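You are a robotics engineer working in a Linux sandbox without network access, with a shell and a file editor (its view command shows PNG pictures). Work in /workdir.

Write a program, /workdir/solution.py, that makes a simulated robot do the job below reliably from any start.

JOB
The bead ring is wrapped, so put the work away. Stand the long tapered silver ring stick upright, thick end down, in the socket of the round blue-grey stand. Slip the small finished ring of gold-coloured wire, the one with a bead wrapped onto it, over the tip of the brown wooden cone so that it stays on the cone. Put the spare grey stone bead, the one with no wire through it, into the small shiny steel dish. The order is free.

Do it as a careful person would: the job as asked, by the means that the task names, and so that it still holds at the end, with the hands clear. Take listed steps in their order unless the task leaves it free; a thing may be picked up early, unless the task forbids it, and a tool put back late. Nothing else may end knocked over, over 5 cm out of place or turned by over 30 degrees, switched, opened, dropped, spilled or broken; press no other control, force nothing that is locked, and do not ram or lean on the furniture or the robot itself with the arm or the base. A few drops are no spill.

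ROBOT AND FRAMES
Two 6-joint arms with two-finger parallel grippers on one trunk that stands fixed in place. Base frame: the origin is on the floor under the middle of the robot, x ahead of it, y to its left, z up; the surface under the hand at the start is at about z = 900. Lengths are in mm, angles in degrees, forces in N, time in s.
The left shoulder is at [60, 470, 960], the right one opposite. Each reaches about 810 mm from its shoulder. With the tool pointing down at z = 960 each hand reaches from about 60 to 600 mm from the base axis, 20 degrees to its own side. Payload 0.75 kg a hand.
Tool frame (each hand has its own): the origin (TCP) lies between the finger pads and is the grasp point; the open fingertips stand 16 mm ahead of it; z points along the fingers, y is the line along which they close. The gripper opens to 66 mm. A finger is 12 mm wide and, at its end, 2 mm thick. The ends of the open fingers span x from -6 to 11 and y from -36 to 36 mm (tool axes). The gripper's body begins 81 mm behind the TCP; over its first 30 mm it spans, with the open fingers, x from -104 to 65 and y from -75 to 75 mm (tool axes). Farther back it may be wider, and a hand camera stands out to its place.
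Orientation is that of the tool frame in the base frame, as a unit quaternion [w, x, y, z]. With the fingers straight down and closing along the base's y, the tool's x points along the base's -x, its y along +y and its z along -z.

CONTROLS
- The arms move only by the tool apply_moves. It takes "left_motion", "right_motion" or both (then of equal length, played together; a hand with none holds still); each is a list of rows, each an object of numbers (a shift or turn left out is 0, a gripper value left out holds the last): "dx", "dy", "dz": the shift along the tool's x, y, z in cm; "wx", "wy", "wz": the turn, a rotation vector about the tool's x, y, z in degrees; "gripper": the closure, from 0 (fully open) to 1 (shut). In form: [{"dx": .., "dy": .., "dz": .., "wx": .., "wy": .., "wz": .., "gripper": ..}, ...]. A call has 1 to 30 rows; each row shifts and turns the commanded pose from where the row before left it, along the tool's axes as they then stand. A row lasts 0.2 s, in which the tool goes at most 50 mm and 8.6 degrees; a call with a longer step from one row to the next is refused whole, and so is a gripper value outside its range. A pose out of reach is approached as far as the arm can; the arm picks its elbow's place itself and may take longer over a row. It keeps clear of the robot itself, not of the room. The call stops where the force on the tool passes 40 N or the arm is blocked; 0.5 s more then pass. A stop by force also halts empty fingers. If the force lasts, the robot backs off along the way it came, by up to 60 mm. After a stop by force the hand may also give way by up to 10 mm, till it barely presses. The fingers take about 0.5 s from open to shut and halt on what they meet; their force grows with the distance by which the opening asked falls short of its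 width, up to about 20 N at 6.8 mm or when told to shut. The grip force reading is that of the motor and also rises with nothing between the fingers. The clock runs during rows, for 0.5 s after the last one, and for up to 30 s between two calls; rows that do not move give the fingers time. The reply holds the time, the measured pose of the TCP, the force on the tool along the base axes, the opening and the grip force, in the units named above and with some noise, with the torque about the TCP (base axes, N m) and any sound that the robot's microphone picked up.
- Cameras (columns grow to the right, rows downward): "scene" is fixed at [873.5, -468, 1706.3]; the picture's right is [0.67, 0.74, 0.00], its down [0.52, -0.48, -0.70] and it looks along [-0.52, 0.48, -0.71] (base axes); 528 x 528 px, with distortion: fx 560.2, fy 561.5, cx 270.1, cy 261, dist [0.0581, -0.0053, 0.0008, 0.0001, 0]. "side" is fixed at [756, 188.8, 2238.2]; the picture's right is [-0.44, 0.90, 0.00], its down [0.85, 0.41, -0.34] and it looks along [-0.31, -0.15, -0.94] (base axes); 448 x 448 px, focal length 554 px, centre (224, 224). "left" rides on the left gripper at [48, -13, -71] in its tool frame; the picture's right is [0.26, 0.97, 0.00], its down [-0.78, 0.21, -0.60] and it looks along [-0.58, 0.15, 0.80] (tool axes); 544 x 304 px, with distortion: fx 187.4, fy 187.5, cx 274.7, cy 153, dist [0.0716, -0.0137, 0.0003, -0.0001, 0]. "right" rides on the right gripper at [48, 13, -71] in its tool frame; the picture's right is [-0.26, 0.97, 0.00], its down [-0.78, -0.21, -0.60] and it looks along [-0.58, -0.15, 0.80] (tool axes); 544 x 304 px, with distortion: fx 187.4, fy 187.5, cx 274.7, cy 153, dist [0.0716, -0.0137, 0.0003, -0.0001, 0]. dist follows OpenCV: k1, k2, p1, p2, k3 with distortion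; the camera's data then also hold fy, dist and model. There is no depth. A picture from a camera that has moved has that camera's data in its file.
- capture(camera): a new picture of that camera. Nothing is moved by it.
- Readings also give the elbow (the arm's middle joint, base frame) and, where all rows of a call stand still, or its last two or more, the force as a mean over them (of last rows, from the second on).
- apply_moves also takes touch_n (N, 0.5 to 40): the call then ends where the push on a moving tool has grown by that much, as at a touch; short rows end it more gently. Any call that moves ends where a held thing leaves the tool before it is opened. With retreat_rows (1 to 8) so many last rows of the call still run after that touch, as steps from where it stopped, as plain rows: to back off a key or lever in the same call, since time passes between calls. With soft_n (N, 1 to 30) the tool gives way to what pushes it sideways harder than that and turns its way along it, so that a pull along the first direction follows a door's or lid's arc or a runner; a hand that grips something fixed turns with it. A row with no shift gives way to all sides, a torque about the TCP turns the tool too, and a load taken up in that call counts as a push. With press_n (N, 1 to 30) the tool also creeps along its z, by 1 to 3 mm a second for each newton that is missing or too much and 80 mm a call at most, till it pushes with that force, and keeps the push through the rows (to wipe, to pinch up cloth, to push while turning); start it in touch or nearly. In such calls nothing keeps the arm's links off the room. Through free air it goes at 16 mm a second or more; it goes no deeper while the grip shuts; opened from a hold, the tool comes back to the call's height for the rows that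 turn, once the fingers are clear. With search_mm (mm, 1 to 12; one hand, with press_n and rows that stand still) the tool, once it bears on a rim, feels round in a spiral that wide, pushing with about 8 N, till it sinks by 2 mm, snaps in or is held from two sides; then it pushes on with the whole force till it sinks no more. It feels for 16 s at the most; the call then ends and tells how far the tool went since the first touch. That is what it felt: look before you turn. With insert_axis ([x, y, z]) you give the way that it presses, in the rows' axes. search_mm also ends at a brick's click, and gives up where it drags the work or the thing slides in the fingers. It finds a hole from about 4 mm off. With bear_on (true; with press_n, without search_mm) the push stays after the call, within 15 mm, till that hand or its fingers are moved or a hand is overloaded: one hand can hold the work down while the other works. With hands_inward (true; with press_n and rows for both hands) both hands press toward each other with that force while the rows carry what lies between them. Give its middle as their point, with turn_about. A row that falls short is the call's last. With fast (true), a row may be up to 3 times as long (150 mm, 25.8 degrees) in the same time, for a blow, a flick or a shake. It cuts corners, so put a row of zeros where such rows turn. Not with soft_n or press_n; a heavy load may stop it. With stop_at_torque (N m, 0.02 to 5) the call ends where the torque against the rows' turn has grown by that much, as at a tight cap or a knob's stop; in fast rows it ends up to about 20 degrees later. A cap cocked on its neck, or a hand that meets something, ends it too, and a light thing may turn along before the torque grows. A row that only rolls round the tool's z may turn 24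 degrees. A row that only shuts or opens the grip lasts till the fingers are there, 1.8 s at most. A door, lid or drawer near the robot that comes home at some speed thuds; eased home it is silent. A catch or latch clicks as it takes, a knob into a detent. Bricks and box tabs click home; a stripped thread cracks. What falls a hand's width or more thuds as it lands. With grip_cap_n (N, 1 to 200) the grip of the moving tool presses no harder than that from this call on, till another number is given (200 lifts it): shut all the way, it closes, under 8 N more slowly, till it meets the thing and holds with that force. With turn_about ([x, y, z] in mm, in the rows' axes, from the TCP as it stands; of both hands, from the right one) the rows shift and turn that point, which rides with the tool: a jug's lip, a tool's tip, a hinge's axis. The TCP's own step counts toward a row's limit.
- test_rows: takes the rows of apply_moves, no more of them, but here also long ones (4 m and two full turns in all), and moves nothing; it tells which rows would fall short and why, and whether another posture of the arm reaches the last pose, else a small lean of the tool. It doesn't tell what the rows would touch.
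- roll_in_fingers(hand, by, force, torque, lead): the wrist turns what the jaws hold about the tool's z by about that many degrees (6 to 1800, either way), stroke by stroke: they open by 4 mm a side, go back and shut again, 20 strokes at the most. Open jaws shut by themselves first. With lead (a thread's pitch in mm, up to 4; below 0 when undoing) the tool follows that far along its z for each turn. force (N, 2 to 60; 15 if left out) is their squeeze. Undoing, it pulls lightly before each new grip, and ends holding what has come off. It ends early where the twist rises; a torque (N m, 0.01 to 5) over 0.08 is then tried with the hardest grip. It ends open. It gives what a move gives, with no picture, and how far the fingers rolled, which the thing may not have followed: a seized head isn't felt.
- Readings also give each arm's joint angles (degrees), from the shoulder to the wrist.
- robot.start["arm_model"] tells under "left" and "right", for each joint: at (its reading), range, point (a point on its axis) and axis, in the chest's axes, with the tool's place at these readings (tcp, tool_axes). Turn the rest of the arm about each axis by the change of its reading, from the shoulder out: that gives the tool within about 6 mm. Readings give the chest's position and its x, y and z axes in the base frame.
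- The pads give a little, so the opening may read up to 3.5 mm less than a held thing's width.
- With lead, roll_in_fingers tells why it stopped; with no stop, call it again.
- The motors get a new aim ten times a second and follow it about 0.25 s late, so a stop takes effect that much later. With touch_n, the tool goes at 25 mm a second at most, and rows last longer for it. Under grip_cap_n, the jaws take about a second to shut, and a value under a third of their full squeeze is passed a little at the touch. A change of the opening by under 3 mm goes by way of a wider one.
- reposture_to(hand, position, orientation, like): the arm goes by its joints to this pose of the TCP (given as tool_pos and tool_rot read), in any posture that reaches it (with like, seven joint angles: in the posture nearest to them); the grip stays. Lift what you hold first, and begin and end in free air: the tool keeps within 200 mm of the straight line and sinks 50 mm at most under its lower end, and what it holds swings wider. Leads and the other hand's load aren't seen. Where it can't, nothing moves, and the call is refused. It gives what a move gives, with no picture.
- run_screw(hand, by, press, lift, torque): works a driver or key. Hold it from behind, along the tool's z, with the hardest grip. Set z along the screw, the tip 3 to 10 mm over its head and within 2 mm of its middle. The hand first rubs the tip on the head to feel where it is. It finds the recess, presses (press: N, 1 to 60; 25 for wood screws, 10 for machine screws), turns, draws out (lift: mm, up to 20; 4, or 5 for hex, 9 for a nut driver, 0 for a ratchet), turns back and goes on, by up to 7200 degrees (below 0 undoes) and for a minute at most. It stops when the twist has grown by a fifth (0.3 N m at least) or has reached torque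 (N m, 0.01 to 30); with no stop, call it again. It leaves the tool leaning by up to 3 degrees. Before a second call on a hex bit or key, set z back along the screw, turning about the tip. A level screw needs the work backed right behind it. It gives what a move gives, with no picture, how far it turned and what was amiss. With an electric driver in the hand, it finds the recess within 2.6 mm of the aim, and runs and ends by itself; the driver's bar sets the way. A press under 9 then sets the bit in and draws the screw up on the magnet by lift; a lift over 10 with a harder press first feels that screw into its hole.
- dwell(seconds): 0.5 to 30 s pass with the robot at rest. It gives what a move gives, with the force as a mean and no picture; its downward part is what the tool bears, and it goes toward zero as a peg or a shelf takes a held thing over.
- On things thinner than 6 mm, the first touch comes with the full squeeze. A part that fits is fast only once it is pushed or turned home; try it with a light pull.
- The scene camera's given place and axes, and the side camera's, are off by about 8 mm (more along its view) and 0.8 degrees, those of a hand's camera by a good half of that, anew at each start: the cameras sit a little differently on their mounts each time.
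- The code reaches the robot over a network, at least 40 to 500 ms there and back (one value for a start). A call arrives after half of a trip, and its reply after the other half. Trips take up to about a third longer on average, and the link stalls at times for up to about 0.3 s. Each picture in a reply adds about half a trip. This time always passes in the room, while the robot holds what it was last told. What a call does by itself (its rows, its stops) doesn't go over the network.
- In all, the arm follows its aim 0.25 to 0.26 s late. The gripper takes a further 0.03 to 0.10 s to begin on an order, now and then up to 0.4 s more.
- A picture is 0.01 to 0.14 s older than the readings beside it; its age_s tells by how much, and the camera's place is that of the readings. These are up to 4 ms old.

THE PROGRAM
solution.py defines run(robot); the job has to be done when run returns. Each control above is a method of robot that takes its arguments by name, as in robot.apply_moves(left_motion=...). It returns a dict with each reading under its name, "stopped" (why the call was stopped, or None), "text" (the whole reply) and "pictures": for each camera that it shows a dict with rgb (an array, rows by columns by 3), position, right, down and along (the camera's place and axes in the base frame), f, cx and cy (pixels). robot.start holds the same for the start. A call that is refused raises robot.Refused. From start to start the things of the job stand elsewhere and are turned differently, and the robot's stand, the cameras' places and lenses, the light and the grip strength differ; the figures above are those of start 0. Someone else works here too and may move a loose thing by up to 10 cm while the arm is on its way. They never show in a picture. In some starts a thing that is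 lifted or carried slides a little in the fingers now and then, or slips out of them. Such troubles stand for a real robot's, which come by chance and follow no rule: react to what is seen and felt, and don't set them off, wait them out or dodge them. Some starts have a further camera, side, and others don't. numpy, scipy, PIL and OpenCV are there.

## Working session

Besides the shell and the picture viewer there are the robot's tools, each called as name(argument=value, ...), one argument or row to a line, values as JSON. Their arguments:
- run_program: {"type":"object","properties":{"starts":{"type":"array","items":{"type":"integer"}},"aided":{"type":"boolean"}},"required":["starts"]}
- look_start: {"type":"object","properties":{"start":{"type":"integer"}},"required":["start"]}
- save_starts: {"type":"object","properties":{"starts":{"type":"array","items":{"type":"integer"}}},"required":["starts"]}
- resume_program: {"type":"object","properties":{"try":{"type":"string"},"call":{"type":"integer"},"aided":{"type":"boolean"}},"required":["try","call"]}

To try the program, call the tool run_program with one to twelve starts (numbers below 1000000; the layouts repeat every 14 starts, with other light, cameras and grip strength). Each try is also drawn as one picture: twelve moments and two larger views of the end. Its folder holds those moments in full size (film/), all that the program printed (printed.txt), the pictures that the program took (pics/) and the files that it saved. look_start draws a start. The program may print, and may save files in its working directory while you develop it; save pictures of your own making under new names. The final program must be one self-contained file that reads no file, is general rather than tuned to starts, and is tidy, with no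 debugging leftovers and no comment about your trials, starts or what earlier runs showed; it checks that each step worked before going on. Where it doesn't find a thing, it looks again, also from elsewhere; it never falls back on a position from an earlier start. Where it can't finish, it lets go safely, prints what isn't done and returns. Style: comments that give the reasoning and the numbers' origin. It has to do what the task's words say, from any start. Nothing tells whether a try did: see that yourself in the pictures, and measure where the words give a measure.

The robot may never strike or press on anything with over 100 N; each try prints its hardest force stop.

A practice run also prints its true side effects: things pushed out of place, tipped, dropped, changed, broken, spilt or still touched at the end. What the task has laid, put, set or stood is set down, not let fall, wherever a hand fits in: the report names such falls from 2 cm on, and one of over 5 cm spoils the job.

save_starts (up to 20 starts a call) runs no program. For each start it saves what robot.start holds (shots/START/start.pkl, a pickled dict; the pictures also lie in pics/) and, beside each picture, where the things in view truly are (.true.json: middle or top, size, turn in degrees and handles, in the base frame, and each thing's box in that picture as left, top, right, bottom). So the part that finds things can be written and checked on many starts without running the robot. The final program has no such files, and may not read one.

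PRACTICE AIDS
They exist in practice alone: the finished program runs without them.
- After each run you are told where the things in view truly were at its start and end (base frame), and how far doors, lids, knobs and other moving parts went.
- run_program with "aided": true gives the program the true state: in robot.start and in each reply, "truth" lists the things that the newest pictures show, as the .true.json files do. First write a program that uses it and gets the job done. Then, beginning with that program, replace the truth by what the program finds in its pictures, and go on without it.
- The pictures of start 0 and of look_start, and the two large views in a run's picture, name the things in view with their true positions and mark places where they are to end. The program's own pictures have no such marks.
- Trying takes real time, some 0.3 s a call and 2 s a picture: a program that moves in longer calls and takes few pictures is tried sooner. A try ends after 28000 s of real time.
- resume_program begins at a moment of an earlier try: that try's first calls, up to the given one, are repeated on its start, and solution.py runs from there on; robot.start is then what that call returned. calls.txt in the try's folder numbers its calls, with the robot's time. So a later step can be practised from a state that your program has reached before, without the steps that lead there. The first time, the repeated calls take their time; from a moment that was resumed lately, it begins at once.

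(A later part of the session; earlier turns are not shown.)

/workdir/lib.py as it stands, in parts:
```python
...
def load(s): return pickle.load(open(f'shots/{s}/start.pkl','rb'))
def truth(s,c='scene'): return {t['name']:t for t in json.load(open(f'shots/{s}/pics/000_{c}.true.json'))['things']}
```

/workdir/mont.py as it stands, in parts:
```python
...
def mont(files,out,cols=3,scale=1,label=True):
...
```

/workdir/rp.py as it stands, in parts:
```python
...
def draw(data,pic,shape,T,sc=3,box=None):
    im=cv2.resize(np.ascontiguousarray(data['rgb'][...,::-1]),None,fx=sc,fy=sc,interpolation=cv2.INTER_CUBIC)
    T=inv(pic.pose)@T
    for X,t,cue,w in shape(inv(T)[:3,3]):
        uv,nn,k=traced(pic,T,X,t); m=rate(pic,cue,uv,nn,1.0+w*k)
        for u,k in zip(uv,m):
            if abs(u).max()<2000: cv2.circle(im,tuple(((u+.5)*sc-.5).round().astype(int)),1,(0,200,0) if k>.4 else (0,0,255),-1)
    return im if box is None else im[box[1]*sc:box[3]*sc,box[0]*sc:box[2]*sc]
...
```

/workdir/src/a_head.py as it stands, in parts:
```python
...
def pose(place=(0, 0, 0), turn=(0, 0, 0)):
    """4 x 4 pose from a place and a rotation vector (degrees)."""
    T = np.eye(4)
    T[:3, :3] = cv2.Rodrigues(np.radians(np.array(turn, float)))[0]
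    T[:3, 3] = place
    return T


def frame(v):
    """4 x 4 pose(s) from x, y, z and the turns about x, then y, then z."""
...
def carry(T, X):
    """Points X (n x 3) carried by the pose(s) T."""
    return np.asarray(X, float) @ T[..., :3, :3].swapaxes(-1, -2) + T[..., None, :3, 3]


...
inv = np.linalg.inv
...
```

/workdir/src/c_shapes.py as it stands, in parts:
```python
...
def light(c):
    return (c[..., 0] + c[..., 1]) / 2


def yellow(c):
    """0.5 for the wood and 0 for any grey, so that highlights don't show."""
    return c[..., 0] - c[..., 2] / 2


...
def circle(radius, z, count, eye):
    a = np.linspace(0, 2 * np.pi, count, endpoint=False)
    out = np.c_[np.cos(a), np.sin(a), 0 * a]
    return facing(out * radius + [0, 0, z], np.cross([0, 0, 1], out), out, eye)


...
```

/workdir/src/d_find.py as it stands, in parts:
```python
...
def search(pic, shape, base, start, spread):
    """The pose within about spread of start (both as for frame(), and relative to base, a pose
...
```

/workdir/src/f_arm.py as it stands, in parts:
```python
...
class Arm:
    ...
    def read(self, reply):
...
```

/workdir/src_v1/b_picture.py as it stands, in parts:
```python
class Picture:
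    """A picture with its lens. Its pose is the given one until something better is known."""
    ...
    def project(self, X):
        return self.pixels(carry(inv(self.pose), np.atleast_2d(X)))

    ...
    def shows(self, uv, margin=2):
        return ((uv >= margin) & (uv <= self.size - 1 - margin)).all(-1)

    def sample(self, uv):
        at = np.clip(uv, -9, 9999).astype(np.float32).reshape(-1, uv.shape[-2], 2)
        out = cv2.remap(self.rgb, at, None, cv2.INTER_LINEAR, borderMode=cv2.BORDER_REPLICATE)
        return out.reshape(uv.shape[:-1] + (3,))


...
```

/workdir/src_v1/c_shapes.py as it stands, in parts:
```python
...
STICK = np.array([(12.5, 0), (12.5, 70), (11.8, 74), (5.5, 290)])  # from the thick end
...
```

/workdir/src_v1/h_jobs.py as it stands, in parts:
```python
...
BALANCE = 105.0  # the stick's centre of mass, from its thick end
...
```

```bash
cd /workdir; cat dev/wrap.py; cat rp.py; cat t12.py; cat lib.py; cat mont.py
```

```text
# ================= development wrapper
import pickle, time as _time, traceback, os
np.set_printoptions(suppress=True, linewidth=220, precision=2)
LOG = []
class Spy:
    def __init__(s, robot):
        s._r = robot; s.start = robot.start; s.Refused = robot.Refused; LOG.append(('start', {}, robot.start)); s.t = 0
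    def __getattr__(s, n):
        def f(**kw):
            r = getattr(s._r, n)(**kw); LOG.append((n, kw, r)); s.t = r.get('time', s.t)
            if r.get('stopped'): print('   !! stopped', r['stopped'])
            for k in r:
                if 'sound' in k or 'hear' in k: print('   ~~', k, r[k])
            return r
        return f
_say = []
_search = search
def search(pic, shape, base, start, spread):
    v, sc = _search(pic, shape, base, start, spread)
    n = getattr(shape, '__name__', '?').replace('_shape', '').replace('<lambda>', 'fing')
    if sc > 0.4 or not (np.any(start) or np.max(spread) == 14): _say.append(f"{n}{'*' if np.any(start) or np.max(spread) == 14 else ''}:{sc:.2f}")
    return v, sc
_fit = Belief.fit
def fit(self, pic, shape, seen, T):
    T0 = seen(); x0 = self.x.copy(); P = self.P.copy()
    ok = _fit(self, pic, shape, seen, T)
    d = self.x - x0
    m = d @ np.linalg.pinv(P, 1e-10, hermitian=True) @ d if ok else -1
    X, uv, nn = matches(pic, shape, seen(), 1.5)
    rms = np.sqrt(np.mean(((pic.pixels(carry(seen(), X)) - uv) * nn).sum(-1) ** 2)) if len(X) else -1
    _say.append(f"[{'m%.0f' % m if ok else 'NO'} d{norm((seen() - T0)[:3, 3]):.1f} n{len(X)} r{rms:.2f}]")
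    return ok
Belief.fit = fit
_look = Bench.look
def overlay(bench, arm, data, file, sc=2):
    pic = Picture(data); pic.pose = arm.camera()
    im = cv2.resize(np.ascontiguousarray(data['rgb'][..., ::-1]), None, fx=sc, fy=sc, interpolation=cv2.INTER_CUBIC)
    todo = [(raised_stick_shape if n == 'stick' and abs(bench.place(n)[2, 3] - 911.3) > 2 else SHAPES[n], bench.place(n)) for n in SHAPES if n in bench.belief]
    todo.append((lambda e: fingers_shape(arm.gap), arm.tool()))
    for shape, T in todo:
        T = inv(pic.pose) @ T
        for X, t, cue, w in shape(inv(T)[:3, 3]):
            if len(X) == 0: continue
            for u in pic.pixels(carry(T, X)):
                if abs(u).max() < 2000:
                    a = ((u + .5) * sc - .5).round().astype(int)
                    im[max(a[1], 0):max(a[1] + 1, 0), max(a[0], 0):max(a[0] + 2, 0)] = (255, 0, 255)
    cv2.imwrite(file, im, [cv2.IMWRITE_JPEG_QUALITY, 92])
def look(self, arm, *names, **kw):
    _say.clear(); t0 = _time.process_time()
    r = _look(self, arm, *names, **kw)
    n = len(LOG) - 1; LOG[-1][1]['names'] = names
    print(f"  LOOK {n} {arm.side[0]} {names} {'ok' if r else 'MISS'} {_time.process_time() - t0:.1f}s", *_say)
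    overlay(self, arm, LOG[-1][2]['pictures'][arm.side], f'o{n:03d}.jpg')
    return r
Bench.look = look
_follow = Arm.follow
def follow(self, path, **kw):
    import sys
    who = sys._getframe(1).f_code.co_name + '<' + sys._getframe(2).f_code.co_name
    q0 = self.q
    try: _follow(self, path, **kw)
    finally:
        r = LOG[-1][2]; goal = self.forward(path[-1] + self.error())
        if VERBOSE: print(f"{len(LOG) - 1:3d} {self.side[0]} t={self.bench.robot.t:.0f} {who:22s} to={goal[:3, 3].round(0)} err={(self.tool() - goal)[:3, 3].round(1)} res={(self.q - path[-1]).round(1)} sag={self.sag.round(1)} f={np.array(r.get(self.side + '_mean force', r.get(self.side + '_force', 0))).round(0)} gap={self.gap}")
Arm.follow = follow
_grip = Arm.grip
def grip(self, *a, **kw):
    _grip(self, *a, **kw); print(f"{len(LOG) - 1:3d} {self.side[0]} GRIP {a} gap={self.gap} gf={LOG[-1][2][self.side + '_grip_force']} tip={carry(self.tool(), [TIP])[0].round(1)}")
Arm.grip = grip
_hold = Bench.hold
def hold(self, name, arm):
    LOG[-1][1].setdefault('events', []).append(('hold', name, arm.side)); _hold(self, name, arm)
Bench.hold = hold
_lay = Bench.lay
def lay(self, name, v):
    if name in self.holder: LOG[-1][1].setdefault('events', []).append(('lay', name, ''))
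    _lay(self, name, v)
Bench.lay = lay
_init = Bench.__init__
BENCH = []
def init(self, robot):
    _init(self, robot); BENCH.append(self)
Bench.__init__ = init
VERBOSE = True
_run = run
def run(robot):
    try: _run(Spy(robot))
    except Exception: print(traceback.format_exc())
    finally:
        if BENCH:
            b = BENCH[-1].belief
            for n, i in b.slots.items(): print(n, b[n], np.sqrt(np.abs(np.diag(b.P)[i])))
        print('CPU', _time.process_time())
        pickle.dump(LOG, open('log.pkl', 'wb'))
"""replay(dir, upto): rebuilds the belief from a logged run with the present source."""
import glob, os, re, sys, pickle
exec(''.join(open(f).read() for f in sorted(glob.glob('/workdir/src/[a-z]_*.py')))+open('/workdir/dev/wrap.py').read())
from mont import mont
def replay(d, upto=9999, out='/tmp/rp', skip=False, each=None):
    log=pickle.load(open(f'/workdir/runs/{d}/log.pkl','rb'))
    names={int(m[1]):eval(m[2]) for m in re.finditer(r'LOOK (\d+) . (\(.*?\))',open(f'/workdir/runs/{d}/printed.txt').read())}
    class R:
        start=log[0][2]; Refused=Exception
        def capture(s,camera): return s.now
    r=R(); LOG.clear(); LOG.append(log[0]); b=Bench(r); os.makedirs(out,exist_ok=True); os.chdir(out)
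    for i,(n,kw,rep) in enumerate(log[1:upto+1],1):
        LOG.append((n,{},rep))
        if n=='capture':
            r.now=rep
            if i in names:
                a=b.arms[kw['camera']=='right']
                if skip and i==upto: a.reading=Picture(rep['pictures'][a.side]).pose@inv(a.mount); break
                b.look(a,*names[i])
                if each: each(i,b,a,rep)
        else:
            for a in b.arms: a.read(rep)
        for e,name,side in kw.get('events',[]):
            if e=='hold': b.hold(name,b.arms[side=='right']); print('HOLD',name,carry(b.holder[name].tool(),[TIP]))
            elif name in b.holder: b.lay(name,numbers(b.place(name)))
    os.chdir('/workdir')
    return b,log
def true_of(rep):
    t=rep['truth']; return {x['name']:x for x in (t['things'] if isinstance(t,dict) else t)}
def draw(data,pic,shape,T,sc=3,box=None):
    im=cv2.resize(np.ascontiguousarray(data['rgb'][...,::-1]),None,fx=sc,fy=sc,interpolation=cv2.INTER_CUBIC)
    T=inv(pic.pose)@T
    for X,t,cue,w in shape(inv(T)[:3,3]):
        uv,nn,k=traced(pic,T,X,t); m=rate(pic,cue,uv,nn,1.0+w*k)
        for u,k in zip(uv,m):
            if abs(u).max()<2000: cv2.circle(im,tuple(((u+.5)*sc-.5).round().astype(int)),1,(0,200,0) if k>.4 else (0,0,255),-1)
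    return im if box is None else im[box[1]*sc:box[3]*sc,box[0]*sc:box[2]*sc]
if __name__=='__main__':
    replay(sys.argv[1],int(sys.argv[2]) if len(sys.argv)>2 else 9999)
exec(open('rp.py').read().split("if __name__")[0])
S=pickle.load(open('S.pkl','rb')); ims=[]
for d in S:
    pic=Picture(d['data']); pic.pose=d['cam']
    print(d['name'],d['y'])
    R=[matched(pic,'stick',*sp) for sp in spots(pic,'stick')]
    for sp,(v,sc) in zip(spots(pic,'stick'),R): print('   ',sp,v,round(sc,2))
    v,sc=search(pic,lying_stick_shape,inv(pic.pose),(610,d['y'],911.3,0,1.8,0),np.array((15,12,0,0,0,3))); print('   true',v,round(sc,2))
    ims.append(draw(d['data'],pic,lying_stick_shape,frame(v),3,(170,0,380,220)))
mont(ims,'pics/m.png',3)
import pickle, json, numpy as np, cv2
def load(s): return pickle.load(open(f'shots/{s}/start.pkl','rb'))
def truth(s,c='scene'): return {t['name']:t for t in json.load(open(f'shots/{s}/pics/000_{c}.true.json'))['things']}
import sys,cv2,numpy as np,glob
def mont(files,out,cols=3,scale=1,label=True):
    ims=[]
    for f in files:
        im=cv2.imread(f) if isinstance(f,str) else f
        if scale!=1: im=cv2.resize(im,None,fx=scale,fy=scale,interpolation=cv2.INTER_CUBIC if scale>1 else cv2.INTER_AREA)
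        if label and isinstance(f,str): cv2.putText(im,f.split('/')[-1][:-4],(3,14),0,0.5,(0,0,255),1)
        ims.append(im)
    h=max(i.shape[0] for i in ims); w=max(i.shape[1] for i in ims)
    ims=[cv2.copyMakeBorder(i,0,h-i.shape[0],0,w-i.shape[1],0) for i in ims]
    while len(ims)%cols: ims.append(np.zeros_like(ims[0]))
    cv2.imwrite(out,np.vstack([np.hstack(ims[k:k+cols]) for k in range(0,len(ims),cols)]))
if __name__=='__main__':
    mont(sys.argv[3:],'pics/m.png',int(sys.argv[1]),float(sys.argv[2]))
```

```bash
cd /workdir; timeout 200 python3 t12.py | head -60
```

```text
009_start1 10 -211.0
    [ 608. -208.    0.] [ 612.92 -206.93  911.3    -0.      1.8    -0.24] 0.62
    [ 688. -208.  180.] [ 662.81 -208.08  911.3     0.      1.8   178.22] 0.55
    [ 788. -210.    0.] [ 762.22 -209.78  911.3     0.      1.8     3.01] 0.08
    [ 868. -210.  180.] [ 879.68 -192.9   911.3     0.      1.8  -171.02] 0.05
   true [ 612.88 -206.89  911.3     0.      1.8    -0.09] 0.62
009_start10 10 -61.0
    [520. -62.   0.] [607.98 -65.26 911.3    0.     1.8    0.03] 0.57
    [600. -62. 180.] [532.28 -63.9  911.3    0.     1.8  179.45] 0.6
    [677.9  -68.79 176.  ] [673.45 -70.29 911.3    0.     1.8  174.69] 0.22
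    [598.1  -63.21 356.  ] [607.92 -65.34 911.3   -0.     1.8    0.04] 0.57
   true [607.97 -65.29 911.3    0.     1.8    0.09] 0.57
009_start0 10 39.0
    [602.  40.   0.] [606.55  39.24 911.3    0.     1.8    0.44] 0.66
    [682.  40. 180.] [ 653.39   40.72  911.3     0.      1.8  -177.79] 0.56
    [ 544.6  -665.98   88.  ] [ 561.49 -664.26  911.3     0.      1.8    90.92] 0.13
    [ 547.4  -586.02  268.  ] [ 554.66 -542.88  911.3    -0.      1.8   -84.7 ] 0.14
   true [606.56  39.37 911.3    0.     1.8    0.56] 0.66
008_start4 10 -111.0
    [ 709.9  -114.79  176.  ] [ 699.37 -109.89  911.3     0.      1.8   177.51] 0.32
    [ 630.1  -109.21  356.  ] [ 606.24 -107.15  911.3    -0.      1.8     0.6 ] 0.62
    [587.64 455.96  72.  ] [532.85 380.41 911.3   -0.     1.8   66.32] -0.0
    [612.36 532.04 252.  ] [ 625.56  517.9   911.3     0.      1.8  -107.27] 0.0
   true [ 606.2  -107.2   911.3     0.      1.8     0.56] 0.62
008_start4 12 -111.0
    [ 712. -108.    0.] [ 753.93 -112.39  911.3     0.      1.8     2.7 ] 0.12
    [ 792. -108.  180.] [ 893.64 -110.73  911.3     0.      1.8   178.07] 0.1
    [ 681.9  -106.79  176.  ] [ 654.96 -108.21  911.3     0.      1.8   175.31] 0.46
    [ 602.1  -101.21  356.  ] [ 598.08 -104.8   911.3     0.      1.8    -0.19] 0.49
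   true [ 606.87 -104.71  911.3     0.      1.8    -0.34] 0.48
008_start1 10 -211.0
    [ 610. -208.    0.] [ 611.24 -207.04  911.3     0.      1.8    -0.09] 0.7
    [ 690. -208.  180.] [ 659.64 -208.13  911.3     0.      1.8   177.59] 0.53
    [ 778. -210.    0.] [ 712.58 -212.38  911.3     0.      1.8     2.13] 0.13
    [ 858. -210.  180.] [ 876.08 -196.62  911.3     0.      1.8  -172.54] 0.11
   true [ 611.23 -207.07  911.3     0.      1.8    -0.13] 0.7
```

View /workdir/pics/m.png

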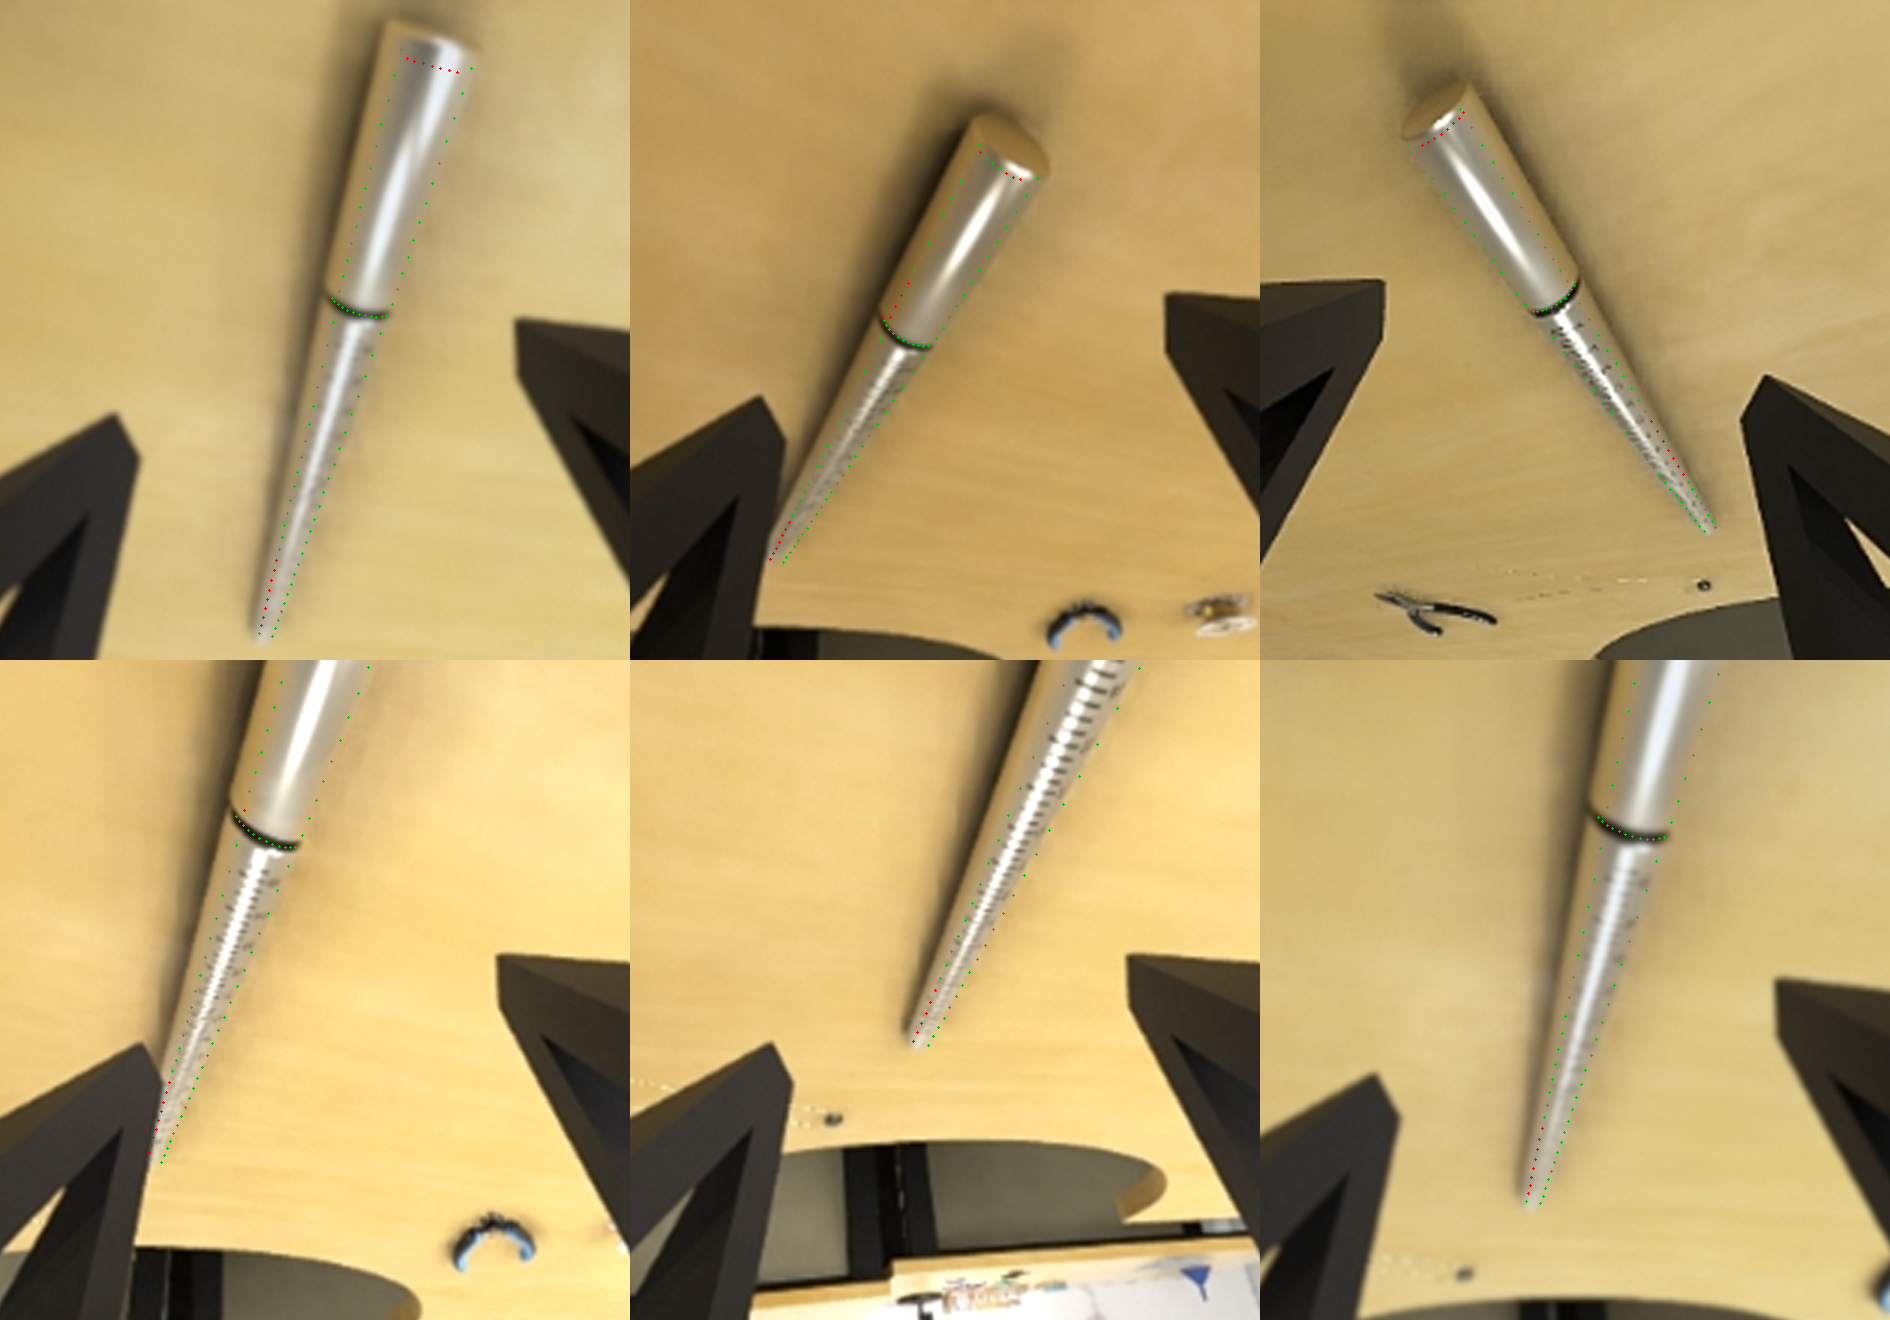

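```bash
cd /workdir; cat > t14.py <<'E'
exec(open('rp.py').read().split("if __name__")[0])
S=pickle.load(open('S.pkl','rb'))
for d in S:
    pic=Picture(d['data']); pic.pose=d['cam']
    v,sc=search(pic,lying_stick_shape,inv(pic.pose),(610,d['y'],911.3,0,1.8,0),np.array((15,12,0,0,0,3)))
    T=frame(v); eye=inv(T)[:3,:]@np.r_[pic.pose[:3,3],1]
    # profile along the line facing the eye
    a=np.arctan2(eye[2],eye[1]); s=np.arange(-15,305,0.5); r=np.interp(s-BALANCE,STICK[:,1],STICK[:,0]); r[s<1.2]=11.3
    a=(a+np.pi/2)/2
    X=np.c_[s-BALANCE,r*np.cos(a),r*np.sin(a)]
    uv=pic.project(carry(T,X)); c=pic.sample(uv[None])[0]; y=yellow(c); l=light(c)
    g=s[(s>60)&(s<80)][l[(s>60)&(s<80)].argmin()]
    dy=np.gradient(y)
    print(d['name'],'cam',pic.pose[:3,3].round(0),'groove',g,'end',s[s<15][dy[s<15].argmin()] if pic.shows(uv[10]) else None,'tip',s[s>270][dy[s>270].argmax()])
    v2,sc2=search(pic,lying_stick_shape,inv(pic.pose),v,np.array((12,8,12,0,0,2))); print('    ',v,sc,v2,sc2)
E
timeout 200 python3 t14.py | head -40; python3 - <<'E'
from lib import *
print(truth(0)['ring stick'])
E
```

```text
009_start1 10 cam [ 495. -244. 1092.] groove 65.0 end -5.0 tip 289.5
     [ 612.88 -206.89  911.3     0.      1.8    -0.09] 0.6198996990983385 [ 608.68 -208.46  919.64    0.      1.8     0.18] 0.8198378217060214
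009_start10 10 cam [ 445. -129. 1070.] groove 66.5 end -2.5 tip 278.5
     [607.97 -65.29 911.3    0.     1.8    0.09] 0.5713221702452411 [604.23 -66.85 917.4    0.     1.8   -0.29] 0.7604310086856638
009_start0 10 cam [ 451.  122. 1085.] groove 67.5 end -2.5 tip 283.0
     [606.56  39.37 911.3    0.     1.8    0.56] 0.6569712838748296 [603.14  41.33 917.5    0.     1.8    0.4 ] 0.8355848243954287
008_start4 10 cam [ 482. -146. 1085.] groove 65.5 end None tip 281.5
     [ 606.2  -107.2   911.3     0.      1.8     0.56] 0.6158243849120882 [ 614.67 -103.27  895.22    0.      1.8     0.86] 0.6312144932293393
008_start4 12 cam [ 541. -185. 1069.] groove 79.5 end None tip 285.0
     [ 606.87 -104.71  911.3     0.      1.8    -0.34] 0.48269714627709664 [612.95 -97.85 897.17   0.     1.8   -0.26] 0.49655549351041883
008_start1 10 cam [ 507. -248. 1079.] groove 66.0 end None tip 289.5
     [ 611.23 -207.07  911.3     0.      1.8    -0.13] 0.7017722213634398 [ 612.68 -206.15  907.81    0.      1.8    -0.19] 0.707120389158872
{'name': 'ring stick', 'centre': [645.0, 39.0, 910.0], 'size': [25.0, 25.0, 290.0], 'yaw': -90.0, 'tilt': 92, 'foot_top_z': [891.0, 929.0], 'box': [339, 322, 491, 448]}
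```

```bash
cd /workdir; cat > t14.py <<'E'
exec(open('rp.py').read().split("if __name__")[0])
S=pickle.load(open('S.pkl','rb')); ims=[]
for d in S[:3]:
    pic=Picture(d['data']); pic.pose=d['cam']
    v,sc=search(pic,lying_stick_shape,inv(pic.pose),(610,d['y'],911.3,0,1.8,0),np.array((15,12,0,0,0,3)))
    T=frame(v); eye=inv(T)[:3,:]@np.r_[pic.pose[:3,3],1]
    a=np.arctan2(eye[2],eye[1]); s=np.arange(-10,100,10.); r=np.interp(s-BALANCE,STICK[:,1],STICK[:,0])
    X=np.c_[s-BALANCE,r*np.cos(a),r*np.sin(a)]
    uv=pic.project(carry(T,X))
    im=draw(d['data'],pic,lying_stick_shape,T,6)
    for u,k in zip(uv,s): p=tuple(((u+.5)*6-.5).round().astype(int)); cv2.circle(im,p,3,(255,0,0),-1); cv2.putText(im,str(int(k)),(p[0]+8,p[1]),0,0.5,(255,0,0),1)
    c=(uv.mean(0)*6).astype(int); ims.append(im[max(c[1]-420,0):c[1]+420,c[0]-300:c[0]+300])
mont(ims,'pics/m.png',3)
E
timeout 200 python3 t14.py | head -40
```

```text
(no output)
```

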